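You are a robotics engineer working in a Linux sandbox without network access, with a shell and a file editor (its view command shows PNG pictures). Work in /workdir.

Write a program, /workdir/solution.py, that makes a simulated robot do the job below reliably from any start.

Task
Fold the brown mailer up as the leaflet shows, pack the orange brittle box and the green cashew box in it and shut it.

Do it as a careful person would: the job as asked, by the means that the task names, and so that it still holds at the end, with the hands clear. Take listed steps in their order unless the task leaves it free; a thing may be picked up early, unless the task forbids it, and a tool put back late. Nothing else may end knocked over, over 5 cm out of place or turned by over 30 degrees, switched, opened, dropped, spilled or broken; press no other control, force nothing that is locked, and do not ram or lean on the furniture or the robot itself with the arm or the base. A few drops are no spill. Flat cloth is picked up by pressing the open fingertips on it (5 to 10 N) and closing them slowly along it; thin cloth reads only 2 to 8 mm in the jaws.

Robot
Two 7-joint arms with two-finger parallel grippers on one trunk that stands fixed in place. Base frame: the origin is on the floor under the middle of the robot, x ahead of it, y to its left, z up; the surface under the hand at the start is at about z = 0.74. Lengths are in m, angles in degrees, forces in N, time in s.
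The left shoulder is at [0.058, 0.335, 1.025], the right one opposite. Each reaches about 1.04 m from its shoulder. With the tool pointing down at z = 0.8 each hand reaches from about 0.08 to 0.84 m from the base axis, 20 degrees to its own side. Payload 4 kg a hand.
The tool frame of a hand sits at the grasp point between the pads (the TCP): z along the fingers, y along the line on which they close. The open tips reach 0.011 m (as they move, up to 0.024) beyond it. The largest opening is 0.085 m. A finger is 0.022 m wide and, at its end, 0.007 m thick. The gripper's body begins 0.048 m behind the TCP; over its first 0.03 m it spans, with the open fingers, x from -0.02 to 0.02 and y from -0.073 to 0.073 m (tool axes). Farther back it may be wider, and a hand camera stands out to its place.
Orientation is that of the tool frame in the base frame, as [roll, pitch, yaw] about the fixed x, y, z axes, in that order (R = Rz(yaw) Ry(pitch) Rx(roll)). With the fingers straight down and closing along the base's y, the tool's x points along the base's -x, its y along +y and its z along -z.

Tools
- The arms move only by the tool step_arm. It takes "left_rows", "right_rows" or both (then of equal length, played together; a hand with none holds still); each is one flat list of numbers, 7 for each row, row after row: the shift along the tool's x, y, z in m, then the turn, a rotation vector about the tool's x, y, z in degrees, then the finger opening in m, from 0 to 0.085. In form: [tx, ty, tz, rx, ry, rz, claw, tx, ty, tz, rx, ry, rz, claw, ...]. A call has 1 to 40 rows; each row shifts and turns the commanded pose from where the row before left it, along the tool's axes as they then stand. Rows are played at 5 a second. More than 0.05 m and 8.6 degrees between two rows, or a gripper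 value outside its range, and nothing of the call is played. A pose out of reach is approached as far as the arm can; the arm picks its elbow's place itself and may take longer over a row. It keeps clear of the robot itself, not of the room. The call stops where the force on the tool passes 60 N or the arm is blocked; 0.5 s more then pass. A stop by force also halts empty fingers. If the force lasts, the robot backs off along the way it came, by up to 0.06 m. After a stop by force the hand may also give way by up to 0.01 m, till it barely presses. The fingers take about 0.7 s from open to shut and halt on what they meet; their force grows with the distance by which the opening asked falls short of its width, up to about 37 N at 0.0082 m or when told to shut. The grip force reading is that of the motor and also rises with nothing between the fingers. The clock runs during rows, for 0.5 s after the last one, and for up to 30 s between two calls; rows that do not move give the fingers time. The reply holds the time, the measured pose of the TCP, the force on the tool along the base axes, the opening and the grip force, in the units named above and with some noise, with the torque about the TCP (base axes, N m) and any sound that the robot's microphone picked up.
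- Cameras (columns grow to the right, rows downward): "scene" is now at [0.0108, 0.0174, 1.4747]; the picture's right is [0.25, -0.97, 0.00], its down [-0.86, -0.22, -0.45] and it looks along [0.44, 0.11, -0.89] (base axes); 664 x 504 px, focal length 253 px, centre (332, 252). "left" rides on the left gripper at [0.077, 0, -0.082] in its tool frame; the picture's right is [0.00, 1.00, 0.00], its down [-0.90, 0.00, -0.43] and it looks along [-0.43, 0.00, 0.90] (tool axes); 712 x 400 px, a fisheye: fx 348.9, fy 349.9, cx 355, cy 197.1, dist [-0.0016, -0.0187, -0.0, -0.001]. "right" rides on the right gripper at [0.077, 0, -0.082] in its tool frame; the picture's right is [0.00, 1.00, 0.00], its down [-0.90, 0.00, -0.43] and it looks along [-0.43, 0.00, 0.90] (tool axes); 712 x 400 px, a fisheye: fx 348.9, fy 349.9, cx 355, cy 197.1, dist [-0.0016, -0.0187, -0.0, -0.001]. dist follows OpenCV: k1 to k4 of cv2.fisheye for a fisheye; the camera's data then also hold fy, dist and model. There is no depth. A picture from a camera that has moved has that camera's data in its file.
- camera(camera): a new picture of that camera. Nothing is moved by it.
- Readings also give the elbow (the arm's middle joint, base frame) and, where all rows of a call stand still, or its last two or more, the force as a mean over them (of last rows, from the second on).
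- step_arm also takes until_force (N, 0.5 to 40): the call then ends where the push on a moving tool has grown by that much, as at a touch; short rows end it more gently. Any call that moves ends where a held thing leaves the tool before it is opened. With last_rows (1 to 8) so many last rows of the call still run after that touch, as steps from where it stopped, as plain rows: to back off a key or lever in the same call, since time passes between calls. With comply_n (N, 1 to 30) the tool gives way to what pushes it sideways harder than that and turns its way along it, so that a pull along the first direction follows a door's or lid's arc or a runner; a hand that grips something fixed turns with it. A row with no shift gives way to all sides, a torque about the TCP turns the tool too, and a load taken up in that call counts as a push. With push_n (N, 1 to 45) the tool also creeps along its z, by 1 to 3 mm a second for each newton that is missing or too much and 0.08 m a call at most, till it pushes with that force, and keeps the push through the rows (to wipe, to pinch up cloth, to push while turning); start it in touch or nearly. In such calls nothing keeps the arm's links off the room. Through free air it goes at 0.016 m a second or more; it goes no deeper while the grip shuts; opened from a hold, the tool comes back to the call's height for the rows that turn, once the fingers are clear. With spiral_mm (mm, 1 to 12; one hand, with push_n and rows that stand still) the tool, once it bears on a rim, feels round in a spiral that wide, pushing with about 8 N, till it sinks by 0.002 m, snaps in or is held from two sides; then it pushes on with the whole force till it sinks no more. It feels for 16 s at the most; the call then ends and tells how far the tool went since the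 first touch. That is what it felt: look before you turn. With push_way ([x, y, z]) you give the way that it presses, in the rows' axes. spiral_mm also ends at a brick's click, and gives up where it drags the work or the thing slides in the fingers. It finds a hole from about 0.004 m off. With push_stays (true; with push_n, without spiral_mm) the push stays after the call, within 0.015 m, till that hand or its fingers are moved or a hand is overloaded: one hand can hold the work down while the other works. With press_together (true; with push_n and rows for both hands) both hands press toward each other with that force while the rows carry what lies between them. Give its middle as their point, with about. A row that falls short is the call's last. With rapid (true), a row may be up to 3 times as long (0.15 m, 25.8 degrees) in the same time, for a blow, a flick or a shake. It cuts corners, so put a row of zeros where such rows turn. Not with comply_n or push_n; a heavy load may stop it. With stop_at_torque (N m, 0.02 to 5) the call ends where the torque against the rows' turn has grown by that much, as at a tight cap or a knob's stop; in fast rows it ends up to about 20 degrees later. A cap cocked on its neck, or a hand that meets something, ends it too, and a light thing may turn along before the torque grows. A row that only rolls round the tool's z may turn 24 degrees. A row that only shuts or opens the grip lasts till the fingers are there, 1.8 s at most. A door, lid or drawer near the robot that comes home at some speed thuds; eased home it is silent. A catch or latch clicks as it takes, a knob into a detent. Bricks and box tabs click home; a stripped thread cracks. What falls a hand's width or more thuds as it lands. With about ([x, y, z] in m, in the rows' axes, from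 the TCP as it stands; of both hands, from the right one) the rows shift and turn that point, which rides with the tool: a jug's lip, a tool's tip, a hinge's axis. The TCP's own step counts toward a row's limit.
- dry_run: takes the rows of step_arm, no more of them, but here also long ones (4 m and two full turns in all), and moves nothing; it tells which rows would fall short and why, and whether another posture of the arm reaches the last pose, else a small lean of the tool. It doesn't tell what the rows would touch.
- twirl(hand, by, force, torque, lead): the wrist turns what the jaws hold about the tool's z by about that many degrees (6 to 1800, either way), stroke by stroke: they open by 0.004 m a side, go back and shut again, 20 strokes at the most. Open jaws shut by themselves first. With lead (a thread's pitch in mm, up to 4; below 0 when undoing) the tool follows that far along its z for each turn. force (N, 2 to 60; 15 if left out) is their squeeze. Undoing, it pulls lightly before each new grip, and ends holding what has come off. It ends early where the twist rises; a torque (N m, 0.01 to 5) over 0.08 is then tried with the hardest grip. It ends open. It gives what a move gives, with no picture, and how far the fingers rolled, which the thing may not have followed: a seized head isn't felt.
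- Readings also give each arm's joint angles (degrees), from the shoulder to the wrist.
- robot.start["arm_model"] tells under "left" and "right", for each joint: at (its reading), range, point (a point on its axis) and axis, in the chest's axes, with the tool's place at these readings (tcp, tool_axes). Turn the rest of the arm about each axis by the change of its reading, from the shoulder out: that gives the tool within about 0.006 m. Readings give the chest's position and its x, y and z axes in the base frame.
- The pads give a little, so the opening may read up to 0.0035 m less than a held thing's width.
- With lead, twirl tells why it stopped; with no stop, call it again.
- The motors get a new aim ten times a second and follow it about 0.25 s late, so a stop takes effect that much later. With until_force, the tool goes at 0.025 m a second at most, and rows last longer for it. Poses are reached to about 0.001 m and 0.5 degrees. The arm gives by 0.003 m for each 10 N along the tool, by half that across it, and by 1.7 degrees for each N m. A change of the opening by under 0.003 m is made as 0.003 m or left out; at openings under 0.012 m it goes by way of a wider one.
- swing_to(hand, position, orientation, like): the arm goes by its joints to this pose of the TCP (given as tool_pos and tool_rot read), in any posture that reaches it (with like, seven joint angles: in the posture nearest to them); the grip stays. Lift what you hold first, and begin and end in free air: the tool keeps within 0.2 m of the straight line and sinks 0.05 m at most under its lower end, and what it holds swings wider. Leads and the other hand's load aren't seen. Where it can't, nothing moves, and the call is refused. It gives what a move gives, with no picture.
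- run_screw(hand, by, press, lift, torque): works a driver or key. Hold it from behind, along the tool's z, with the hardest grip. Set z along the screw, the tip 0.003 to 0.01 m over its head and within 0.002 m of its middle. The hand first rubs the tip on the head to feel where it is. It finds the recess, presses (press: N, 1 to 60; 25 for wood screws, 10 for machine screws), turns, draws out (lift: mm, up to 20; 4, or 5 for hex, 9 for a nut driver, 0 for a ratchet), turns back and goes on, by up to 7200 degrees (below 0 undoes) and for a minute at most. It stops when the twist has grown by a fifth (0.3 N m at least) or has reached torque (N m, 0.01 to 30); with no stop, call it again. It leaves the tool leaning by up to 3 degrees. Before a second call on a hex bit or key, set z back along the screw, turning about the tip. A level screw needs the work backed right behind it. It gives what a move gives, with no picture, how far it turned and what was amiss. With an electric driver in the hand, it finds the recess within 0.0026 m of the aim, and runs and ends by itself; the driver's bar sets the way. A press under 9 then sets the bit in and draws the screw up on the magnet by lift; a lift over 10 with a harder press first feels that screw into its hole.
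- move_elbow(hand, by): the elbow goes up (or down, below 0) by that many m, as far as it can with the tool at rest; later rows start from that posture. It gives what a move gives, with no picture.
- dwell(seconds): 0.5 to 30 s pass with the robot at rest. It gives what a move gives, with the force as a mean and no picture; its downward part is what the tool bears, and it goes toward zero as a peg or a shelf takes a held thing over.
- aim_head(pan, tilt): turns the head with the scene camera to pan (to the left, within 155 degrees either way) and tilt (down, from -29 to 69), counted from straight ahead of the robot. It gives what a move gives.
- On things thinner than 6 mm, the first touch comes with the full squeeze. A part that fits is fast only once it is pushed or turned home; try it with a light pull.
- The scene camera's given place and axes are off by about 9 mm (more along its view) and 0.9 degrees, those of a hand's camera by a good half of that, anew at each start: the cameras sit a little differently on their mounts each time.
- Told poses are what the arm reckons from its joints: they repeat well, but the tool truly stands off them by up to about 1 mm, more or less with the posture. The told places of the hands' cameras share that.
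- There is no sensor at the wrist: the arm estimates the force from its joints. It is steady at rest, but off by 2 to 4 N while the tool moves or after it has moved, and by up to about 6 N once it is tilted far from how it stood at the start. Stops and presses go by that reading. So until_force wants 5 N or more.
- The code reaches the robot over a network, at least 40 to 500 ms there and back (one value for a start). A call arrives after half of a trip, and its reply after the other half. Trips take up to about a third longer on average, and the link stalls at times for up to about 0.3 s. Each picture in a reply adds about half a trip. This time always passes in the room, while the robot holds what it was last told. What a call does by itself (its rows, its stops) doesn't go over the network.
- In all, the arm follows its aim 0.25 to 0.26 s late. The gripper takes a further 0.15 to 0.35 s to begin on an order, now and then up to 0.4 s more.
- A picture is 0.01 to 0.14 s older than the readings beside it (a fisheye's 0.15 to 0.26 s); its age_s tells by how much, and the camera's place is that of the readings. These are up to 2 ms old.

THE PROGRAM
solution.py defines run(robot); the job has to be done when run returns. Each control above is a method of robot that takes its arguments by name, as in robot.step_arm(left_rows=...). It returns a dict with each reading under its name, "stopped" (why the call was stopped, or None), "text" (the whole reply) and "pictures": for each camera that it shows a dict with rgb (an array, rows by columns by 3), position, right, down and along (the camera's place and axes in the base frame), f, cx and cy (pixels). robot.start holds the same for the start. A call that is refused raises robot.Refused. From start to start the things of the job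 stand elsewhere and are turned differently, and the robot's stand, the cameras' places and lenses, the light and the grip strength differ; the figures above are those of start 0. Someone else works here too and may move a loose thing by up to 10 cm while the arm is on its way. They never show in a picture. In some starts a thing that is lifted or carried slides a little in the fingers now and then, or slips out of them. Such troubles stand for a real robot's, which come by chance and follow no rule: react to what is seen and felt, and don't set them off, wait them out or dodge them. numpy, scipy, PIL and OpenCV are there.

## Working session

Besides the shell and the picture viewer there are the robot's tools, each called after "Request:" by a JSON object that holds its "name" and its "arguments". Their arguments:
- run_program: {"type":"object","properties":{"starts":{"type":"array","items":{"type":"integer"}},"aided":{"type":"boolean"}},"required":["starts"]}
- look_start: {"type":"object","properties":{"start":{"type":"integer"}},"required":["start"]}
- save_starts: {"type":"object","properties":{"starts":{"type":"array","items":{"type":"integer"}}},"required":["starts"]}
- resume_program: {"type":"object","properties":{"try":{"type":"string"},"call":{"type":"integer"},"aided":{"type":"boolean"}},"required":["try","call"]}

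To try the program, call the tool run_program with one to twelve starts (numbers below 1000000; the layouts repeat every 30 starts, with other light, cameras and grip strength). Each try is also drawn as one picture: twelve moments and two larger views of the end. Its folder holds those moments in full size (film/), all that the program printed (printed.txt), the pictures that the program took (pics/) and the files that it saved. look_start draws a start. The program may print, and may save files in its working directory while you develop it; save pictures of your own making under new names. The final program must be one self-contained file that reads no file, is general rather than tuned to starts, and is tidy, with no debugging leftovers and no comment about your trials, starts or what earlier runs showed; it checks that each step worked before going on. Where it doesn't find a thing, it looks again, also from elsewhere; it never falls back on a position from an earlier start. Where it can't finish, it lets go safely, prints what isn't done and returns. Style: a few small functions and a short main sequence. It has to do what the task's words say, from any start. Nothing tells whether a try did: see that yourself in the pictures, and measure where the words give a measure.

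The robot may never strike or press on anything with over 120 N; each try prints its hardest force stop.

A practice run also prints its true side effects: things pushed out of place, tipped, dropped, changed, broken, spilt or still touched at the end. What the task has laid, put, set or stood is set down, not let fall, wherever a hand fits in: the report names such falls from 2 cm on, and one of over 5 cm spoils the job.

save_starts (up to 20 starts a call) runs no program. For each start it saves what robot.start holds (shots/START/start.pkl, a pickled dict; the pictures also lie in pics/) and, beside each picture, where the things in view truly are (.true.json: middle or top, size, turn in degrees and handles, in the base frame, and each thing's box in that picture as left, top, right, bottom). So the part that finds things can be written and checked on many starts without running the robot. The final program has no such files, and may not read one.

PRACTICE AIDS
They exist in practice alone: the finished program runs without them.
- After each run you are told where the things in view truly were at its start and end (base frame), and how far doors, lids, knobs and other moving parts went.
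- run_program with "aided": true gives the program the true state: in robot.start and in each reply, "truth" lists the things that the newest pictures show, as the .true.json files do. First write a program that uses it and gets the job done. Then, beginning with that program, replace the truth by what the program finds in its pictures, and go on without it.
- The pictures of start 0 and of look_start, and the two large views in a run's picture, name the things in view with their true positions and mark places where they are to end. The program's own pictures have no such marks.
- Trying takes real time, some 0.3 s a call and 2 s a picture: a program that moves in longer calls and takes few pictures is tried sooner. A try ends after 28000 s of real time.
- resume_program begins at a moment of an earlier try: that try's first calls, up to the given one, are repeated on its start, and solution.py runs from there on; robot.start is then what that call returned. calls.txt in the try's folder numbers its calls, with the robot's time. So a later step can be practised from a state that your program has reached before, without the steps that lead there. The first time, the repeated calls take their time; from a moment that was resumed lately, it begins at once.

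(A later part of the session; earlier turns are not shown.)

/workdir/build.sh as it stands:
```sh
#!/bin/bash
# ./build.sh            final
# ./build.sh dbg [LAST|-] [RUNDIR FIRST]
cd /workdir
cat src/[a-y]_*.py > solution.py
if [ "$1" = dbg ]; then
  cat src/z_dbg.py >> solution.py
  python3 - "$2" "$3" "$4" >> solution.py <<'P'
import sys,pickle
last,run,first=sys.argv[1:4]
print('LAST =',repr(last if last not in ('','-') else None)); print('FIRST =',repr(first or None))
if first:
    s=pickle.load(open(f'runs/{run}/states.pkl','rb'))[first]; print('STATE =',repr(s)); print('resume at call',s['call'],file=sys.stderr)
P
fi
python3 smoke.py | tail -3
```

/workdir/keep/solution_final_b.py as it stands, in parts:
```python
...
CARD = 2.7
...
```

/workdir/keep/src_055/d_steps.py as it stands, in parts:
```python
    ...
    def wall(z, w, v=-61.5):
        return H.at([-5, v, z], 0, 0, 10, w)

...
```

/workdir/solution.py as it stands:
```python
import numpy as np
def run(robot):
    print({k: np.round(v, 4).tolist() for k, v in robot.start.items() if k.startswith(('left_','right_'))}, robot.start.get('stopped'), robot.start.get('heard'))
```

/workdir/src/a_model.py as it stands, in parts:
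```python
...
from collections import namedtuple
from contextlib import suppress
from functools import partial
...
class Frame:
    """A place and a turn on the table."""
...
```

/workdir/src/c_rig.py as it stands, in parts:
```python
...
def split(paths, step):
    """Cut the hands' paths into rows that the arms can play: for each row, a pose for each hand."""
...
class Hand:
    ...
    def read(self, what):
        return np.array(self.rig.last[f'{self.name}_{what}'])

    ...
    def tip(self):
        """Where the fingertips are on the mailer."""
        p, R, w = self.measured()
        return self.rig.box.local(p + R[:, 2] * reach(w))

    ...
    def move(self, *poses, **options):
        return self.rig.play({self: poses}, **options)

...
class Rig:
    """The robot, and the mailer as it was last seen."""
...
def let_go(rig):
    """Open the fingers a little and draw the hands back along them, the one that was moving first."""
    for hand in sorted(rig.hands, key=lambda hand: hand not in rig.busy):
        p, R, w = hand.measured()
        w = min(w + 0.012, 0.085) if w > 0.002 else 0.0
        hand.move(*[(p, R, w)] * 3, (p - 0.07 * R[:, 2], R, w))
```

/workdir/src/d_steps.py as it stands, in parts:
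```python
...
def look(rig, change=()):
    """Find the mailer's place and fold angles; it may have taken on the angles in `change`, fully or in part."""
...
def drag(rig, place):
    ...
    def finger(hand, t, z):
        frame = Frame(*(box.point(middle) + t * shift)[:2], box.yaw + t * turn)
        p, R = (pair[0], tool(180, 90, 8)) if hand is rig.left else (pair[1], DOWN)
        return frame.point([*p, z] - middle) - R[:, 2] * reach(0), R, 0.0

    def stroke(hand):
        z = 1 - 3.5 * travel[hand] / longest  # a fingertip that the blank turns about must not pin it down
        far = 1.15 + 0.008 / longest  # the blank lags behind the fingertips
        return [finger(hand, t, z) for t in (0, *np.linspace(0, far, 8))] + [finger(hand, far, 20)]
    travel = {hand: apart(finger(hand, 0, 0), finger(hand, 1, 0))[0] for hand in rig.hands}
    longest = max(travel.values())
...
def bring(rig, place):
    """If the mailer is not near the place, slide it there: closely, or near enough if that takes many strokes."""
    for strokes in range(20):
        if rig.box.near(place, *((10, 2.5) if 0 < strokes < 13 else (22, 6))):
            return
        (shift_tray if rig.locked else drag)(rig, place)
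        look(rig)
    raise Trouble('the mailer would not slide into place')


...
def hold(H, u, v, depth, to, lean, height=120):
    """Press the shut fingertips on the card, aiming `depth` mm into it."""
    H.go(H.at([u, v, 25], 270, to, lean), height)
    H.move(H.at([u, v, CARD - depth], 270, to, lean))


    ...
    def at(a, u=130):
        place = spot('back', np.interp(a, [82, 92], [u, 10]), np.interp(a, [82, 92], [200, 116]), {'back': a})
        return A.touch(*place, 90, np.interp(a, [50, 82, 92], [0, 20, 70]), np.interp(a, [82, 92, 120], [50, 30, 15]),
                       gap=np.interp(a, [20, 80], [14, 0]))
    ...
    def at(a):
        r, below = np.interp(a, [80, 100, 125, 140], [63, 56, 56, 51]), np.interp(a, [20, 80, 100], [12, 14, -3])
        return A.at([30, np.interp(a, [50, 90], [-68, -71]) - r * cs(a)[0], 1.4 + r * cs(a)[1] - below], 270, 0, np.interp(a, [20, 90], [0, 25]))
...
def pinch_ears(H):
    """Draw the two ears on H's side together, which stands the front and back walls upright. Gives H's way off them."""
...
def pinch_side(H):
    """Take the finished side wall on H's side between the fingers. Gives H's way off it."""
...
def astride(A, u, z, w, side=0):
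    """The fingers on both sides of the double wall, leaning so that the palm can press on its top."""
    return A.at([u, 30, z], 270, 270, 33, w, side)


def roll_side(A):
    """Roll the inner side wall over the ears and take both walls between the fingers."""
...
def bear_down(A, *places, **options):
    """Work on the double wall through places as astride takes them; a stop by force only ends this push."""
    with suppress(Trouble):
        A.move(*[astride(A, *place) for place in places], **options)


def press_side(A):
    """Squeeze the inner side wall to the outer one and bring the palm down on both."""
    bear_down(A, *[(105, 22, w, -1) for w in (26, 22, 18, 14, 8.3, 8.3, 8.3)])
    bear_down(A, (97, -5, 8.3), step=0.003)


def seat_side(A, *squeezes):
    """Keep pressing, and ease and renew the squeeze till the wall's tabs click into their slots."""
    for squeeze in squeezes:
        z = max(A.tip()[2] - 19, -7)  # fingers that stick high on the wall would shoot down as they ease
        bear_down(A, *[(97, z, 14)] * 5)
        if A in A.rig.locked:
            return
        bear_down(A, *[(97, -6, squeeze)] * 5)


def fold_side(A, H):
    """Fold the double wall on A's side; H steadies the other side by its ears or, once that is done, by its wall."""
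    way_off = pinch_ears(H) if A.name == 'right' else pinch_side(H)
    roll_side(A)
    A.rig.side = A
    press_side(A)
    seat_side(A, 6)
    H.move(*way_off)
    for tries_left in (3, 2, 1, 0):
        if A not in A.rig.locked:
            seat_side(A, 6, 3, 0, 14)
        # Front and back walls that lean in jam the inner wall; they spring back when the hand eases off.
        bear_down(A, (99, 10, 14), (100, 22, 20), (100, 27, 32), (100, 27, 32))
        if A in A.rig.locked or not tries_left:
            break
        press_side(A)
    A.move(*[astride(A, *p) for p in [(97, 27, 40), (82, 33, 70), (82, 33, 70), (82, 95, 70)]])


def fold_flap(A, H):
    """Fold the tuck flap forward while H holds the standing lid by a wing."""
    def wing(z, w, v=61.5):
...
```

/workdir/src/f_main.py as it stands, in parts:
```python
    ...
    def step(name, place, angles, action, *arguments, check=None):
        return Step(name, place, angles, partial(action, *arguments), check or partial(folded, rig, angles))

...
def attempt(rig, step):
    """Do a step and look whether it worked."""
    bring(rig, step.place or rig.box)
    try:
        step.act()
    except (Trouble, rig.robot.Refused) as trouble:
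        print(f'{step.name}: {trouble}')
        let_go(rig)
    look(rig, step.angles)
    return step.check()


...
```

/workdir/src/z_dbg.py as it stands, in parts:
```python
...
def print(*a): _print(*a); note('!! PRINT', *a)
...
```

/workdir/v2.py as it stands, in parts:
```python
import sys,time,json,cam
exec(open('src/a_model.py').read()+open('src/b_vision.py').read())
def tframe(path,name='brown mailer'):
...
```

Request:
{"name": "resume_program", "arguments": {"try": "093_start233", "call": 27}}

```text
start 233: the program ran to its end; ended at 45 s after 0 calls; force stops 0; side effects: none; picture: runs/094_start233/film.png
truly, at the start (base frame, m): brown mailer middle [0.422, -0.135, 0.741], turned 162.0 degrees; orange brittle box middle [0.416, 0.128, 0.749], turned -28.0 degrees; brown mailer inside top [0.421, -0.139, 0.743], turned 162.0 degrees; green cashew box middle [0.499, 0.299, 0.75], turned -126.0 degrees; leaflet middle [0.684, 0.27, 0.873], turned -90.0 degrees; brown mailer back wall middle [0.393, -0.223, 0.741], turned to -0.0 degrees (shut 90.0, open 0.0); brown mailer front wall middle [0.451, -0.047, 0.741], turned to 0.0 degrees (shut 90.0, open 0.0); brown mailer left back ear middle [0.515, -0.262, 0.741], turned to 0.0 degrees (shut 90.0, open 0.0); brown mailer left outer wall middle [0.55, -0.177, 0.741], turned to 0.0 degrees (shut 90.0, open 0.0); brown mailer lid middle [0.365, -0.31, 0.741], turned to -0.0 degrees (shut 90.0, open 0.0); brown mailer right back ear middle [0.273, -0.182, 0.741], turned to 0.0 degrees (shut 90.0, open 0.0); brown mailer right front ear middle [0.33, -0.008, 0.741], turned to -0.0 degrees (shut 90.0, open 0.0); brown mailer right outer wall middle [0.294, -0.093, 0.741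], turned to -0.0 degrees (shut 90.0, open 0.0); brown mailer left wall top middle [0.584, -0.188, 0.741], turned to 0.0 degrees (shut 90.0, open 0.0); brown mailer left lid wing middle [0.474, -0.347, 0.741], turned to 0.0 degrees (shut 90.0, open 0.0); brown mailer left front ear middle [0.572, -0.087, 0.741], turned to -0.0 degrees (shut 90.0, open 0.0)
truly, at the end (base frame, m): brown mailer middle [0.463, -0.168, 0.742], turned -154.0 degrees; orange brittle box middle [0.416, 0.128, 0.749], turned -28.0 degrees; brown mailer inside top [0.464, -0.171, 0.743], turned -154.0 degrees; green cashew box middle [0.499, 0.299, 0.75], turned -126.0 degrees; brown mailer right outer wall middle [0.341, -0.227, 0.742], turned to 0.1 degrees (shut 90.0, open 0.0); brown mailer left outer wall middle [0.584, -0.108, 0.742], turned to 0.0 degrees (shut 90.0, open 0.0); brown mailer left wall top middle [0.615, -0.093, 0.742], turned to 0.0 degrees (shut 90.0, open 0.0); brown mailer right wall top middle [0.31, -0.242, 0.742], turned to 0.0 degrees (shut 90.0, open 0.0); brown mailer left inner wall middle [0.646, -0.078, 0.742], turned to 0.0 degrees (shut 90.0, open 0.0); brown mailer right inner wall middle [0.279, -0.257, 0.742], turned to 0.0 degrees (shut 90.0, open 0.0); brown mailer right back ear middle [0.389, -0.306, 0.742], turned to 0.3 degrees (shut 90.0, open 0.0); brown mailer left front ear middle [0.537, -0.029, 0.742], turned to 0.3 degrees (shut 90.0, open 0.0); brown mailer left back ear middle [0.617, -0.194, 0.742], turned to 0.3 degrees (shut 90.0, open 0.0); brown mailer right front ear middle [0.308, -0.141, 0.742], turned to 0.1 degrees (shut 90.0, open 0.0); brown mailer back wall middle [0.504, -0.251, 0.742], turned to -0.0 degrees (shut 90.0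, open 0.0); brown mailer front wall middle [0.422, -0.084, 0.742], turned to 0.0 degrees (shut 90.0, open 0.0)
truly, parts that move: brown mailer back wall turns from 90 (shut) to 0 (open) degrees: -0 at the start, -0.1 to -0 on the way, -0 at the end; brown mailer front wall turns from 90 (shut) to 0 (open) degrees: 0 at the start, 0 to 0 on the way, 0 at the end; brown mailer left back ear turns from 90 (shut) to 0 (open) degrees: 0 at the start, 0 to 0.3 on the way, 0.3 at the end; brown mailer left outer wall turns from 90 (shut) to 0 (open) degrees: 0 at the start, 0 to 0.1 on the way, 0 at the end; brown mailer lid turns from 90 (shut) to 0 (open) degrees: -0 at the start, -0 to -0 on the way, 0 at the end; brown mailer right back ear turns from 90 (shut) to 0 (open) degrees: 0 at the start, 0 to 0.3 on the way, 0.3 at the end; brown mailer right front ear turns from 90 (shut) to 0 (open) degrees: -0 at the start, -0 to 0.1 on the way, 0.1 at the end; brown mailer right outer wall turns from 90 (shut) to 0 (open) degrees: -0 at the start, -0 to 0.1 on the way, 0.1 at the end
{'left_tool_pos': [0.596, -0.1017, 0.7843], 'left_tool_rot': [-171.9, 0.0, -180.0], 'left_force': [-0.1, 1.5, -0.2], 'left_moment': [-0.3, 0.03, -0.07], 'left_width': 0.0, 'left_grasp_force': 25.7, 'left_joint angles': [31.5, 63.5, -11.8, 50.6, 4.5, 61.6, 141.6], 'left_elbow': [0.3831, 0.138, 1.214], 'right_tool_pos': [0.3301, -0.2349, 0.784], 'right_tool_rot': [180.0, -0.1, 179.8], 'right_force': [1.3, 0.7, -0.1], 'right_moment': [-0.07, 0.04, 0.11], 'right_width': 0.0, 'right_grasp_force': 25.3, 'right_joint angles': [-12.6, 36.7, -43.5, 134.4, 56.8, 29.5, 102.1], 'right_elbow': [0.3009, -0.3908, 1.365]} None None
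```

Request:
{"name": "resume_program", "arguments": {"try": "093_start233", "call": 28}}

```text
start 233: the program ran to its end; ended at 47 s after 0 calls; force stops 1, the hardest at 60 N; side effects: order box right side is still touched; order box left side is still touched; picture: runs/095_start233/film.png
truly, at the start (base frame, m): brown mailer middle [0.422, -0.135, 0.741], turned 162.0 degrees; orange brittle box middle [0.416, 0.128, 0.749], turned -28.0 degrees; brown mailer inside top [0.421, -0.139, 0.743], turned 162.0 degrees; green cashew box middle [0.499, 0.299, 0.75], turned -126.0 degrees; leaflet middle [0.684, 0.27, 0.873], turned -90.0 degrees; brown mailer back wall middle [0.393, -0.223, 0.741], turned to -0.0 degrees (shut 90.0, open 0.0); brown mailer front wall middle [0.451, -0.047, 0.741], turned to 0.0 degrees (shut 90.0, open 0.0); brown mailer left back ear middle [0.515, -0.262, 0.741], turned to 0.0 degrees (shut 90.0, open 0.0); brown mailer left outer wall middle [0.55, -0.177, 0.741], turned to 0.0 degrees (shut 90.0, open 0.0); brown mailer lid middle [0.365, -0.31, 0.741], turned to -0.0 degrees (shut 90.0, open 0.0); brown mailer right back ear middle [0.273, -0.182, 0.741], turned to 0.0 degrees (shut 90.0, open 0.0); brown mailer right front ear middle [0.33, -0.008, 0.741], turned to -0.0 degrees (shut 90.0, open 0.0); brown mailer right outer wall middle [0.294, -0.093, 0.741], turned to -0.0 degrees (shut 90.0, open 0.0); brown mailer left wall top middle [0.584, -0.188, 0.741], turned to 0.0 degrees (shut 90.0, open 0.0); brown mailer left lid wing middle [0.474, -0.347, 0.741], turned to 0.0 degrees (shut 90.0, open 0.0); brown mailer left front ear middle [0.572, -0.087, 0.741], turned to -0.0 degrees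 (shut 90.0, open 0.0)
truly, at the end (base frame, m): brown mailer middle [0.463, -0.168, 0.742], turned -154.0 degrees; orange brittle box middle [0.416, 0.128, 0.749], turned -28.0 degrees; brown mailer inside top [0.465, -0.171, 0.743], turned -154.0 degrees; green cashew box middle [0.499, 0.299, 0.75], turned -126.0 degrees; brown mailer right outer wall middle [0.342, -0.227, 0.741], turned to -0.0 degrees (shut 90.0, open 0.0); brown mailer left outer wall middle [0.585, -0.109, 0.741], turned to -0.0 degrees (shut 90.0, open 0.0); brown mailer right wall top middle [0.31, -0.242, 0.742], turned to 0.7 degrees (shut 90.0, open 0.0); brown mailer left inner wall middle [0.647, -0.078, 0.742], turned to 0.0 degrees (shut 90.0, open 0.0); brown mailer right inner wall middle [0.28, -0.257, 0.742], turned to 0.0 degrees (shut 90.0, open 0.0); brown mailer left front ear middle [0.538, -0.03, 0.742], turned to 0.3 degrees (shut 90.0, open 0.0); brown mailer right back ear middle [0.389, -0.306, 0.742], turned to 0.3 degrees (shut 90.0, open 0.0); brown mailer right front ear middle [0.308, -0.141, 0.742], turned to 0.1 degrees (shut 90.0, open 0.0); brown mailer left back ear middle [0.618, -0.194, 0.742], turned to 0.3 degrees (shut 90.0, open 0.0); brown mailer front wall middle [0.423, -0.084, 0.742], turned to 0.0 degrees (shut 90.0, open 0.0); brown mailer back wall middle [0.504, -0.252, 0.741], turned to -0.0 degrees (shut 90.0, open 0.0); brown mailer right lid wing middle [0.441, -0.385, 0.742], turned to 0.5 degrees (shut 90.0, open 0.0)
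truly, parts that move: brown mailer back wall turns from 90 (shut) to 0 (open) degrees: -0 at the start, -0 to -0 on the way, -0 at the end; brown mailer front wall turns from 90 (shut) to 0 (open) degrees: 0 at the start, 0 to 0 on the way, 0 at the end; brown mailer left back ear turns from 90 (shut) to 0 (open) degrees: 0 at the start, 0 to 0.3 on the way, 0.3 at the end; brown mailer left outer wall turns from 90 (shut) to 0 (open) degrees: 0 at the start, 0 to 0 on the way, -0 at the end; brown mailer lid turns from 90 (shut) to 0 (open) degrees: -0 at the start, -0 to -0 on the way, -0 at the end; brown mailer right back ear turns from 90 (shut) to 0 (open) degrees: 0 at the start, 0 to 0.3 on the way, 0.3 at the end; brown mailer right front ear turns from 90 (shut) to 0 (open) degrees: -0 at the start, -0 to 0.1 on the way, 0.1 at the end; brown mailer right outer wall turns from 90 (shut) to 0 (open) degrees: -0 at the start, -0 to 0.1 on the way, -0 at the end
{'left_tool_pos': [0.595, -0.1008, 0.7674], 'left_tool_rot': [-172.0, -0.1, -180.0], 'left_force': [-0.9, 0.9, 2.6], 'left_moment': [-0.01, -0.03, -0.01], 'left_width': 0.0, 'left_grasp_force': 25.7, 'left_joint angles': [31.4, 64.6, -11.9, 51.5, 4.9, 59.7, 141.6], 'left_elbow': [0.3871, 0.137, 1.206], 'right_tool_pos': [0.3304, -0.2339, 0.7669], 'right_tool_rot': [-180.0, -0.1, 179.9], 'right_force': [1.1, 0.5, 1.6], 'right_moment': [-0.08, 0.11, 0.02], 'right_width': 0.0, 'right_grasp_force': 22.0, 'right_joint angles': [-9.0, 38.7, -38.9, 135.0, 62.1, 26.4, 97.3], 'right_elbow': [0.3159, -0.3781, 1.3558]} stopped in row 3 (right hand): the force on the tool passed its limit at 60 N (the readings are from after the stop); the commanded pose is now the measured one None
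```

```bash
cd /workdir && cat > sides.py <<'P'
import sys,glob
for run in sorted(glob.glob(f'runs/{sys.argv[1]}*')):
    L=[l.split() for l in open(run+'/calls.txt')]
    L=[(int(l[0]),float(l[1]),l[3]) for l in L if l[0].isdigit()]
    groups=[];cur=[]
    for i,(n,t,k) in enumerate(L):
        if k=='camera':
            if cur: groups.append(cur); cur=[]
        else: cur.append((n,round(t-L[i-1][1],1),k))
    dw=0
    for g in groups:
        dw+=sum(k=='dwell' for _,_,k in g)
        if dw==6 and len(g)>15 and g[0][2]=='step_arm' and sum(k!='step_arm' for *_,k in g)==0: print(run[5:],g[0][0],len(g),[d for _,d,k in g][7:]); break
P
python3 sides.py 087; python3 sides.py 076; python3 sides.py 093; diff keep/src_087/d_steps.py src/d_steps.py; grep -n "def fold_side" -B12 -A25 keep/src_066/d_steps.py | sed -n 1,60p
```

```text
087_start181 128 18 [1.7, 3.9, 3.6, 3.0, 2.1, 2.6, 1.6, 2.2, 1.3, 1.8, 3.3]
087_start183 129 19 [4.0, 3.6, 3.0, 2.1, 1.9, 2.0, 1.6, 1.6, 0.8, 1.5, 1.8, 3.2]
087_start186 171 21 [1.6, 4.8, 3.6, 3.2, 2.1, 2.7, 1.6, 2.0, 1.6, 1.0, 3.0, 2.1, 1.9, 3.2]
087_start188 129 19 [1.5, 4.2, 3.8, 3.2, 2.1, 2.8, 1.8, 1.7, 1.8, 1.5, 2.0, 3.4]
087_start190 135 19 [1.6, 4.1, 3.7, 3.0, 2.1, 3.2, 1.6, 1.6, 1.6, 1.5, 1.9, 3.2]
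087_start200 129 19 [1.7, 4.0, 3.5, 3.0, 2.6, 2.5, 1.8, 1.5, 1.5, 1.3, 1.7, 3.2]
087_start202 164 18 [4.1, 3.7, 3.1, 2.0, 2.7, 1.7, 1.6, 1.6, 1.5, 1.9, 4.0]
087_start203 159 18 [4.1, 3.6, 3.1, 2.7, 2.6, 1.7, 1.7, 1.6, 1.4, 1.8, 3.3]
087_start208 135 17 [4.0, 3.6, 3.0, 2.6, 2.6, 1.6, 1.1, 1.4, 1.8, 3.2]
087_start209 129 19 [4.0, 3.7, 2.9, 2.1, 1.1, 3.0, 1.5, 1.5, 1.5, 1.4, 1.7, 3.4]
076_start150 129 20 [1.5, 4.0, 3.5, 3.0, 1.9, 2.5, 1.6, 2.3, 1.5, 1.5, 3.1, 2.1, 3.9]
076_start154 134 18 [4.8, 3.6, 3.1, 2.6, 2.6, 1.6, 2.0, 1.8, 2.9, 2.1, 4.0]
076_start156 209 16 [4.3, 3.8, 3.3, 2.2, 2.9, 1.8, 1.2, 2.3, 3.5]
076_start160 129 17 [4.0, 3.7, 3.1, 2.0, 3.3, 1.6, 1.5, 1.6, 2.1, 3.2]
076_start163 129 17 [4.3, 4.0, 3.5, 2.4, 2.9, 1.9, 1.8, 1.1, 3.1, 3.5]
076_start172 176 17 [4.0, 3.6, 3.0, 2.1, 2.1, 2.0, 1.6, 1.8, 2.0, 4.0]
076_start174 134 16 [4.1, 3.6, 3.0, 2.0, 2.6, 1.7, 1.7, 2.1, 3.3]
076_start178 129 17 [4.1, 3.7, 3.1, 3.2, 1.6, 2.6, 1.8, 1.1, 2.1, 3.2]
093_start211 128 19 [4.0, 3.6, 3.8, 2.6, 2.6, 1.6, 1.9, 1.6, 0.9, 1.4, 1.8, 3.2]
093_start214 135 18 [4.2, 3.8, 3.2, 2.2, 2.7, 1.8, 1.7, 1.8, 1.6, 2.0, 3.4]
093_start215 128 19 [4.0, 3.6, 3.0, 2.5, 2.6, 1.6, 1.9, 1.4, 0.8, 1.4, 1.7, 3.2]
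093_start216 171 20 [1.6, 4.0, 3.6, 3.7, 2.5, 2.6, 2.9, 2.0, 1.5, 1.5, 1.4, 1.8, 4.0]
093_start219 134 18 [4.0, 3.5, 3.7, 2.0, 2.5, 1.6, 1.6, 1.5, 1.3, 1.8, 3.2]
093_start220 128 18 [3.9, 3.6, 3.4, 2.1, 3.0, 1.6, 1.6, 0.7, 1.4, 1.7, 3.4]
093_start225 128 20 [1.6, 4.0, 3.6, 3.4, 2.7, 2.6, 1.6, 2.0, 1.5, 0.9, 1.4, 1.8, 3.2]
093_start232 158 18 [3.9, 3.6, 3.0, 2.0, 2.5, 1.6, 1.5, 1.5, 1.8, 1.8, 3.2]
093_start238 128 19 [4.3, 3.9, 3.3, 2.3, 3.0, 1.9, 2.5, 1.9, 1.3, 1.9, 2.2, 3.5]
235a236,241
> def bear_down(A, *places, **options):
>     """Work on the double wall through places as astride takes them; a stop by force only ends this push."""
>     with suppress(Trouble):
>         A.move(*[astride(A, *place) for place in places], **options)
> 
> 
238,239c244,245
<     A.move(*[astride(A, 105, 22, w, -1) for w in (26, 22, 18, 14, 8.3, 8.3, 8.3)])
<     A.move(astride(A, 97, -5, 8.3), step=0.003)
---
>     bear_down(A, *[(105, 22, w, -1) for w in (26, 22, 18, 14, 8.3, 8.3, 8.3)])
>     bear_down(A, (97, -5, 8.3), step=0.003)
245,248c251,255
<         A.move(*[astride(A, 97, -7, 14)] * 5)
<         if 'click' in A.rig.heard:
<             return A.rig.locked.add(A)
<         A.move(*[astride(A, 97, -6, squeeze)] * 5)
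---
>         z = max(A.tip()[2] - 19, -7)  # fingers that stick high on the wall would shoot down as they ease
>         bear_down(A, *[(97, z, 14)] * 5)
>         if A in A.rig.locked:
>             return
>         bear_down(A, *[(97, -6, squeeze)] * 5)
255c262
<     A.rig.heard = ''
---
>     A.rig.side = A
263c270
<         A.move(*[astride(A, *p) for p in [(99, 10, 14), (100, 22, 20), (100, 27, 32), (100, 27, 32)]])
---
>         bear_down(A, (99, 10, 14), (100, 22, 20), (100, 27, 32), (100, 27, 32))
225-    A.move(*[under_side(A, 90, roll, 75) for roll in np.linspace(30, 135, 15)])
226-    A.move(at(66, 33, 75, 1), at(70, 27, 65, 1), *[at(74, 27, w, 1) for w in (55, 45, 37, 32, 32)])
227-    press(*[at(105, 22, w, -1) for w in (26, 22, 18, 14, 8.3, 8.3, 8.3)])
228-    press(at(97, -5, 8.3), step=0.003)
229-    for squeeze in (6, 6, 3, 0):
230-        press(*[at(97, -7, 14)] * 5)
231-        if A in A.rig.locked:
232-            break
233-        press(*[at(97, -6, squeeze)] * 5)
234-    A.move(at(99, 10, 14), at(100, 20, 25), *[at(100, 24, 40)] * 2, at(100, 90, 40))
235-
236-
237:def fold_side(A, H):
238-    """Fold the double wall on A's side; H steadies the other side by its ears or, once that is done, by its wall."""
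239-    if A.name == 'right':
240-        pinch_ears(H)
241-        roll_side(A)
242-        H.move(H.at([100, -4, 64], 180, w=53), H.at([100, -15, 90], 180, w=53))
243-    else:
244-        pinch_side(H)
245-        roll_side(A)
246-        H.move(*[H.at([100, 0, 46], w=35)] * 3, H.at([100, 0, 85], w=35))
247-
248-
249-def fold_flap(A, H):
250-    """Fold the tuck flap forward while H holds the standing lid by a wing."""
251-    def wing(z, w, v=61.5):
252-        return H.at([130, v, z], 0, 0, 15, w)
253-
254-    def at(a):
255-        return A.touch(*spot('flap', -76, 289, {'flap': a, 'back': 90}), 270, 0, 28)
256-    H.go(wing(185, 40), 200)
257-    H.move(wing(135, 40), *[wing(135, 0)] * 4)
258-    H.expect_grip(1.5, 6, 'the wing')
259-    A.go(at(-20), 275)
260-    crease(A, at, np.r_[-20:90:9, 90:135:4], (120, 100, 80, 55))
261-    A.move(A.at([100, 0, 215], 270, 0, 28), A.at([185, -50, 215], 270, 0, 10))
262-    H.move(*[wing(136, 40)] * 3, wing(190, 40), wing(190, 40, -50))
```

```bash
cd /workdir && grep -A4 -E "seat_side.*click" runs/*/log.txt | cut -c1-200; for r in 066 065 062 059; do for d in runs/${r}_*; do tail -1 $d/log.txt | grep -oE "'(rt|ri|lt|li)': [0-9]+" | sort | tr '\n' ' '; echo $d; done; done
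```

```text
runs/078_start173/log.txt:236 seat_side L-100,-16,90 w52 f2,1,0 R98,33,11 w14 f6,-3,41 <heard: click, click> e7 | M-1,3 y0.4 F=89 ri=94 rt=87
runs/078_start173/log.txt-237 fold_side L-100,-15,90 w52 f1,1,0 R100,30,90 w40 f-2,-1,-3 e7 | M-1,1 y0.3
runs/078_start173/log.txt-238 park L-180,-83,140 f1,3,1 R191,-81,138 f-3,0,-1 e23 | M-1,1 y0.7
runs/078_start173/log.txt-    fit brown [239, 240, 241] share 1.00 err 0,0 y-0.1 B=87/84 rbe=89/90 F=87/89 rfe=87/90 lbe=89/86 lfe=88/86 ro=89/90 ri=89/93 rt=91/87 0.3s
runs/078_start173/log.txt-    fit brown [239, 240, 241] share 1.00 err -0,1 y-0.1 B=87/84 rbe=89/90 F=87/89 rfe=87/90 lbe=89/86 lfe=88/86 ro=89/90 ri=61/93 rt=55/87 0.4s
--
runs/083_start173/log.txt:4 seat_side L-100,-16,90 w53 f1,2,-1 R99,30,11 w14 f9,-8,47 <heard: click, click> e8 | M0,12 y0.3 ri=96 rt=84
runs/083_start173/log.txt-locked True
runs/083_start173/log.txt-5 run L-100,-15,90 w53 f1,2,-1 R82,31,31 w70 f1,-1,-1 e8 | M0,12 y0.2 B=87 F=87
runs/083_start173/log.txt-6 run L-100,-15,90 w53 f2,2,-0 R82,30,94 w70 f-3,0,-4 e8 | M0,12 y0.2
runs/083_start173/log.txt-7 park L-180,-82,139 f1,2,0 R191,-81,138 f-2,-3,-0 e23 | M0,12 y0.1
'li': 87 'lt': 92 'ri': 89 'rt': 91 runs/066_start43
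'li': 87 'lt': 92 'ri': 88 'rt': 91 runs/066_start44
'li': 88 'lt': 92 'ri': 88 'rt': 91 runs/066_start45
'li': 90 'lt': 90 'ri': 88 'rt': 91 runs/066_start46
'li': 87 'lt': 93 'ri': 88 'rt': 91 runs/066_start47
'li': 91 'lt': 88 'ri': 88 'rt': 91 runs/066_start49
'li': 86 'lt': 93 'ri': 88 'rt': 91 runs/066_start50
'li': 90 'lt': 90 'ri': 88 'rt': 91 runs/066_start55
'li': 90 'lt': 89 'ri': 89 'rt': 91 runs/066_start57
'li': 88 'lt': 91 'ri': 88 'rt': 91 runs/066_start58
'li': 90 'lt': 90 'ri': 88 'rt': 91 runs/065_start23
'li': 86 'lt': 93 'ri': 89 'rt': 91 runs/065_start26
'li': 87 'lt': 92 'ri': 88 'rt': 91 runs/065_start3
'li': 88 'lt': 92 'ri': 88 'rt': 91 runs/065_start5
'li': 90 'lt': 89 'ri': 88 'rt': 91 runs/065_start7
'li': 90 'lt': 89 'ri': 88 'rt': 91 runs/065_start9
'li': 87 'lt': 93 'ri': 89 'rt': 90 runs/062_start11
'li': 87 'lt': 92 'ri': 89 'rt': 90 runs/062_start12
'li': 89 'lt': 91 'ri': 88 'rt': 91 runs/062_start23
'li': 0 'lt': 1 'ri': 0 'rt': 1 runs/062_start26
'li': 87 'lt': 93 'ri': 88 'rt': 92 runs/062_start29
'li': 0 'lt': 0 'ri': 0 'rt': 1 runs/062_start3
'li': 90 'lt': 89 'ri': 89 'rt': 91 runs/059_start1
'li': 87 'lt': 92 'ri': 88 'rt': 92 runs/059_start10
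'li': 87 'lt': 92 'ri': 88 'rt': 91 runs/059_start21
'li': 91 'lt': 89 'ri': 89 'rt': 91 runs/059_start22
'li': 86 'lt': 93 'ri': 88 'rt': 91 runs/059_start6
'li': 90 'lt': 89 'ri': 89 'rt': 90 runs/059_start8
```

```bash
cd /workdir && python3 - <<'P'
p='src/d_steps.py'; s=open(p).read()
a=s.index('def seat_side(A'); b=s.index('def fold_flap(A, H):')
s=s[:a]+'''def seat_side(A, *squeezes):
    """Keep pressing, and ease and renew the squeeze till the tabs have clicked and the wall's top is pressed square."""
    for squeeze in squeezes:
        if A.tip()[2] > 18:  # fingers that stick high on the wall would shoot down as they ease
            bear_down(A, *[(97, 3, 14)] * 5)
        bear_down(A, *[(97, -7, 14)] * 5)
        if A in A.rig.locked:
            return True
        bear_down(A, *[(97, -6, squeeze)] * 5)
    return False


def fold_side(A, H):
    """Fold the double wall on A's side; H steadies the other side by its ears or, once that is done, by its wall."""
    way_off = pinch_ears(H) if A.name == 'right' else pinch_side(H)
    roll_side(A)
    A.rig.side = A
    press_side(A)
    seated = seat_side(A, 6)
    H.move(*way_off)
    for tries_left in (3, 2, 1, 0):
        seated = seated or seat_side(A, 6, 3, 0, 14)
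        # Front and back walls that lean in jam the inner wall; they spring back when the hand eases off.
        bear_down(A, (99, 10, 14), (100, 22, 20), (100, 27, 32), (100, 27, 32))
        if seated or not tries_left:
            break
        press_side(A)
    A.move(*[astride(A, *p) for p in [(97, 27, 40), (82, 33, 70), (82, 33, 70), (82, 95, 70)]])


'''+s[b:]

s=s.replace("""        return [finger(hand, t, z) for t in (0, *np.linspace(0, far, 8))] + [finger(hand, far, 20)]
""","""        landing = [finger(hand, 0, height) for height in (8, 5, 2.5, z)]
        return landing + [finger(hand, t, z) for t in np.linspace(0, far, 8)] + [finger(hand, far, 20)]
""")
s=s.replace("""        (shift_tray if rig.locked else drag)(rig, place)
        look(rig)
""","""        with guarded(rig, 'sliding the mailer'):
            (shift_tray if rig.locked else drag)(rig, place)
        look(rig)
""")
open(p,'w').write(s)

p='src/c_rig.py'; s=open(p).read()
s=s.rstrip('\n')+'''


@contextmanager
def guarded(rig, what):
    """If something goes wrong in the block, say so and let go, so that the work can be looked at again."""
    try:
        yield
    except (Trouble, rig.robot.Refused) as trouble:
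        print(f'{what}: {trouble}')
        let_go(rig)
'''
open(p,'w').write(s)
p='src/a_model.py'; s=open(p).read()
s=s.replace('from contextlib import suppress','from contextlib import contextmanager, suppress'); open(p,'w').write(s)
p='src/f_main.py'; s=open(p).read()
s=s.replace("""    try:
        step.act()
    except (Trouble, rig.robot.Refused) as trouble:
        print(f'{step.name}: {trouble}')
        let_go(rig)
""","""    with guarded(rig, step.name):
        step.act()
""")
open(p,'w').write(s)
P
./build.sh && cat >> solution.py <<'P'


def run(robot):
    rig = Rig(robot); H, A = rig.hands
    def truth():
        seen = {}
        for c in ('scene', 'right', 'left'):
            for t in robot.camera(camera=c).get('truth') or []: seen[t['name'][13:]] = t
        return seen
    m = truth()['']; rig.box = Frame(*m['centre'][:2], m['yaw'])
    A.aim = astride(A, 97, -6, 6)
    rig.locked = {A}; rig.side = A
    def say(n): print(n, A.tip().round(), A.read('force'), A.read('width'), rig.last['stopped'], rig.last.get('heard'), {k: t['now'] for k, t in truth().items() if k in ('right wall top', 'right inner wall', 'front wall', 'back wall')})
    say('start')
    seat_side(A, 6); say('seat')
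    bear_down(A, (99, 10, 14), (100, 22, 20), (100, 27, 32), (100, 27, 32)); say('ease')
    A.move(*[astride(A, *p) for p in [(97, 27, 40), (82, 33, 70), (82, 33, 70), (82, 95, 70)]]); say('out')
P
```

```text
The mailer is folded, packed and shut.
smoke ok 196
```

Request:
{"name": "resume_program", "arguments": {"try": "093_start211", "call": 143, "aided": true}}

```text
start 211: the program ran to its end; ended at 355 s after 18 calls; force stops 1, the hardest at 60 N; side effects: none; picture: runs/096_start211/film.png
truly, at the start (base frame, m): brown mailer middle [0.354, -0.075, 0.741], turned -89.0 degrees; orange brittle box middle [0.498, 0.169, 0.749], turned -169.0 degrees; brown mailer inside top [0.358, -0.075, 0.743], turned -89.0 degrees; green cashew box middle [0.456, 0.252, 0.75], turned -166.0 degrees; leaflet middle [0.684, 0.27, 0.873], turned -90.0 degrees; brown mailer right lid wing middle [0.542, -0.187, 0.741], turned to 0.0 degrees (shut 90.0, open 0.0); brown mailer right back ear middle [0.449, -0.201, 0.741], turned to 0.0 degrees (shut 90.0, open 0.0); brown mailer lid middle [0.539, -0.071, 0.741], turned to -0.0 degrees (shut 90.0, open 0.0); brown mailer back wall middle [0.447, -0.073, 0.741], turned to -0.0 degrees (shut 90.0, open 0.0); brown mailer left inner wall middle [0.35, 0.129, 0.741], turned to 0.0 degrees (shut 90.0, open 0.0); brown mailer left back ear middle [0.443, 0.054, 0.741], turned to 0.0 degrees (shut 90.0, open 0.0); brown mailer tuck flap middle [0.626, -0.069, 0.741], turned to -0.0 degrees (shut 90.0, open 0.0); brown mailer left lid wing middle [0.537, 0.044, 0.741], turned to 0.0 degrees (shut 90.0, open 0.0); brown mailer left wall top middle [0.35, 0.095, 0.741], turned to 0.0 degrees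 (shut 90.0, open 0.0); brown mailer right outer wall middle [0.357, -0.21, 0.741], turned to 0.0 degrees (shut 90.0, open 0.0); brown mailer right wall top middle [0.358, -0.245, 0.741], turned to 0.0 degrees (shut 90.0, open 0.0)
truly, at the end (base frame, m): brown mailer middle [0.489, -0.218, 0.741], turned -89.0 degrees; orange brittle box middle [0.498, 0.169, 0.749], turned -169.0 degrees; brown mailer inside top [0.493, -0.218, 0.743], turned -89.0 degrees; green cashew box middle [0.456, 0.252, 0.75], turned -166.0 degrees; brown mailer right wall top middle [0.49, -0.318, 0.804], turned to 92.5 degrees (shut 90.0, open 0.0); brown mailer right lid wing middle [0.551, -0.333, 0.865], turned to 1.0 degrees (shut 90.0, open 0.0); brown mailer right inner wall middle [0.49, -0.315, 0.773], turned to 86.9 degrees (shut 90.0, open 0.0); brown mailer left lid wing middle [0.549, -0.102, 0.865], turned to -0.1 degrees (shut 90.0, open 0.0); brown mailer right outer wall middle [0.49, -0.322, 0.773], turned to 89.6 degrees (shut 90.0, open 0.0); brown mailer left front ear middle [0.454, -0.118, 0.771], turned to 88.7 degrees (shut 90.0, open 0.0); brown mailer left back ear middle [0.521, -0.117, 0.771], turned to 87.0 degrees (shut 90.0, open 0.0); brown mailer lid middle [0.55, -0.218, 0.864], turned to -1.3 degrees (shut 90.0, open 0.0); brown mailer right front ear middle [0.456, -0.319, 0.771], turned to 89.6 degrees (shut 90.0, open 0.0); brown mailer left outer wall middle [0.487, -0.083, 0.742], turned to 0.2 degrees (shut 90.0, open 0.0); brown mailer back wall middle [0.55, -0.218, 0.773], turned to 90.5 degrees (shut 90.0, open 0.0); brown mailer left wall top middle [0.487, -0.048, 0.742], turned to 0.5 degrees (shut 90.0, open 0.0)
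truly, parts that move: brown mailer right lid wing turns from 90 (shut) to 0 (open) degrees: 0 at the start, 0 to 1.3 on the way, 1 at the end; brown mailer right back ear turns from 90 (shut) to 0 (open) degrees: 0 at the start, -10.8 to 149.1 on the way, 89.5 at the end; brown mailer lid turns from 90 (shut) to 0 (open) degrees: -0 at the start, -6.4 to 0.5 on the way, -1.3 at the end; brown mailer back wall turns from 90 (shut) to 0 (open) degrees: -0 at the start, -0 to 140.2 on the way, 90.5 at the end; brown mailer left inner wall turns from 90 (shut) to 0 (open) degrees: 0 at the start, 0 to 0 on the way, -0 at the end; brown mailer left back ear turns from 90 (shut) to 0 (open) degrees: 0 at the start, -8.8 to 148.6 on the way, 87 at the end; brown mailer tuck flap turns from 90 (shut) to 0 (open) degrees: -0 at the start, -0 to -0 on the way, -0 at the end; brown mailer left lid wing turns from 90 (shut) to 0 (open) degrees: 0 at the start, -0.1 to 0.1 on the way, -0.1 at the end
start [101.  29.  11.] [-5.8 -7.5 39. ] 0.0096 None None {'right inner wall': 98.6, 'right wall top': 81.8, 'back wall': 90.5, 'front wall': 91.2}
seat [99. 29. 10.] [-7.1 -5.7 41.4] 0.0144 None None {'right inner wall': 86.6, 'right wall top': 93.7, 'back wall': 90.5, 'front wall': 91.2}
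ease [100.  30.  26.] [-1.6 -0.2  0.9] 0.0323 None None {'right inner wall': 86.9, 'right wall top': 92.5, 'back wall': 90.5}
out [83. 29. 95.] [-0.6 -0.1 -0.3] 0.0704 None None {'right wall top': 92.5, 'right inner wall': 86.9, 'back wall': 90.5}
```

```bash
cd /workdir && python3 - <<'P'
p='src/d_steps.py'; s=open(p).read()
s=s.replace("""    H.move(H.at([u, v, CARD - depth], 270, to, lean))
""","""    H.move(H.at([u, v, CARD - depth], 270, to, lean), step=0.007)
""")
open(p,'w').write(s)
P
./build.sh && diff keep/solution_final_b.py solution.py; cp solution.py keep/solution_final_d.py; rm -rf keep/src_097; cp -r src keep/src_097
```

```text
The mailer is folded, packed and shut.
smoke ok 196
7c7
< from contextlib import suppress
---
> from contextlib import contextmanager, suppress
379c379
<         self.busy, self.heard, self.locked, self.packed = [], '', set(), {}
---
>         self.busy, self.side, self.locked, self.packed = [], None, set(), {}
381a382
>         """Use a control. A click tells that the tabs of the side wall in work have locked."""
383c384,385
<         self.heard += self.last.get('heard', '')
---
>         if self.side and 'click' in self.last.get('heard', ''):
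>             self.locked.add(self.side)
451a454,463
> @contextmanager
> def guarded(rig, what):
>     """If something goes wrong in the block, say so and let go, so that the work can be looked at again."""
>     try:
>         yield
>     except (Trouble, rig.robot.Refused) as trouble:
>         print(f'{what}: {trouble}')
>         let_go(rig)
> 
> 
498c510,511
<         return [finger(hand, t, z) for t in (0, *np.linspace(0, far, 8))] + [finger(hand, far, 20)]
---
>         landing = [finger(hand, 0, height) for height in (8, 5, 2.5, z)]
>         return landing + [finger(hand, t, z) for t in np.linspace(0, far, 8)] + [finger(hand, far, 20)]
530c543,544
<         (shift_tray if rig.locked else drag)(rig, place)
---
>         with guarded(rig, 'sliding the mailer'):
>             (shift_tray if rig.locked else drag)(rig, place)
549c563
<     H.move(H.at([u, v, CARD - depth], 270, to, lean))
---
>     H.move(H.at([u, v, CARD - depth], 270, to, lean), step=0.007)
684a699,704
> def bear_down(A, *places, **options):
>     """Work on the double wall through places as astride takes them; a stop by force only ends this push."""
>     with suppress(Trouble):
>         A.move(*[astride(A, *place) for place in places], **options)
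> 
> 
687,688c707,708
<     A.move(*[astride(A, 105, 22, w, -1) for w in (26, 22, 18, 14, 8.3, 8.3, 8.3)])
<     A.move(astride(A, 97, -5, 8.3), step=0.003)
---
>     bear_down(A, *[(105, 22, w, -1) for w in (26, 22, 18, 14, 8.3, 8.3, 8.3)])
>     bear_down(A, (97, -5, 8.3), step=0.003)
692c712
<     """Keep pressing, and ease and renew the squeeze till the wall's tabs click into their slots."""
---
>     """Keep pressing, and ease and renew the squeeze till the tabs have clicked and the wall's top is pressed square."""
694,697c714,720
<         A.move(*[astride(A, 97, -7, 14)] * 5)
<         if 'click' in A.rig.heard:
<             return A.rig.locked.add(A)
<         A.move(*[astride(A, 97, -6, squeeze)] * 5)
---
>         if A.tip()[2] > 18:  # fingers that stick high on the wall would shoot down as they ease
>             bear_down(A, *[(97, 3, 14)] * 5)
>         bear_down(A, *[(97, -7, 14)] * 5)
>         if A in A.rig.locked:
>             return True
>         bear_down(A, *[(97, -6, squeeze)] * 5)
>     return False
704c727
<     A.rig.heard = ''
---
>     A.rig.side = A
706c729
<     seat_side(A, 6)
---
>     seated = seat_side(A, 6)
709,710c732
<         if A not in A.rig.locked:
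<             seat_side(A, 6, 3, 0, 14)
---
>         seated = seated or seat_side(A, 6, 3, 0, 14)
712,713c734,735
<         A.move(*[astride(A, *p) for p in [(99, 10, 14), (100, 22, 20), (100, 27, 32), (100, 27, 32)]])
<         if A in A.rig.locked or not tries_left:
---
>         bear_down(A, (99, 10, 14), (100, 22, 20), (100, 27, 32), (100, 27, 32))
>         if seated or not tries_left:
950c972
<     try:
---
>     with guarded(rig, step.name):
952,954d973
<     except (Trouble, rig.robot.Refused) as trouble:
<         print(f'{step.name}: {trouble}')
<         let_go(rig)
```

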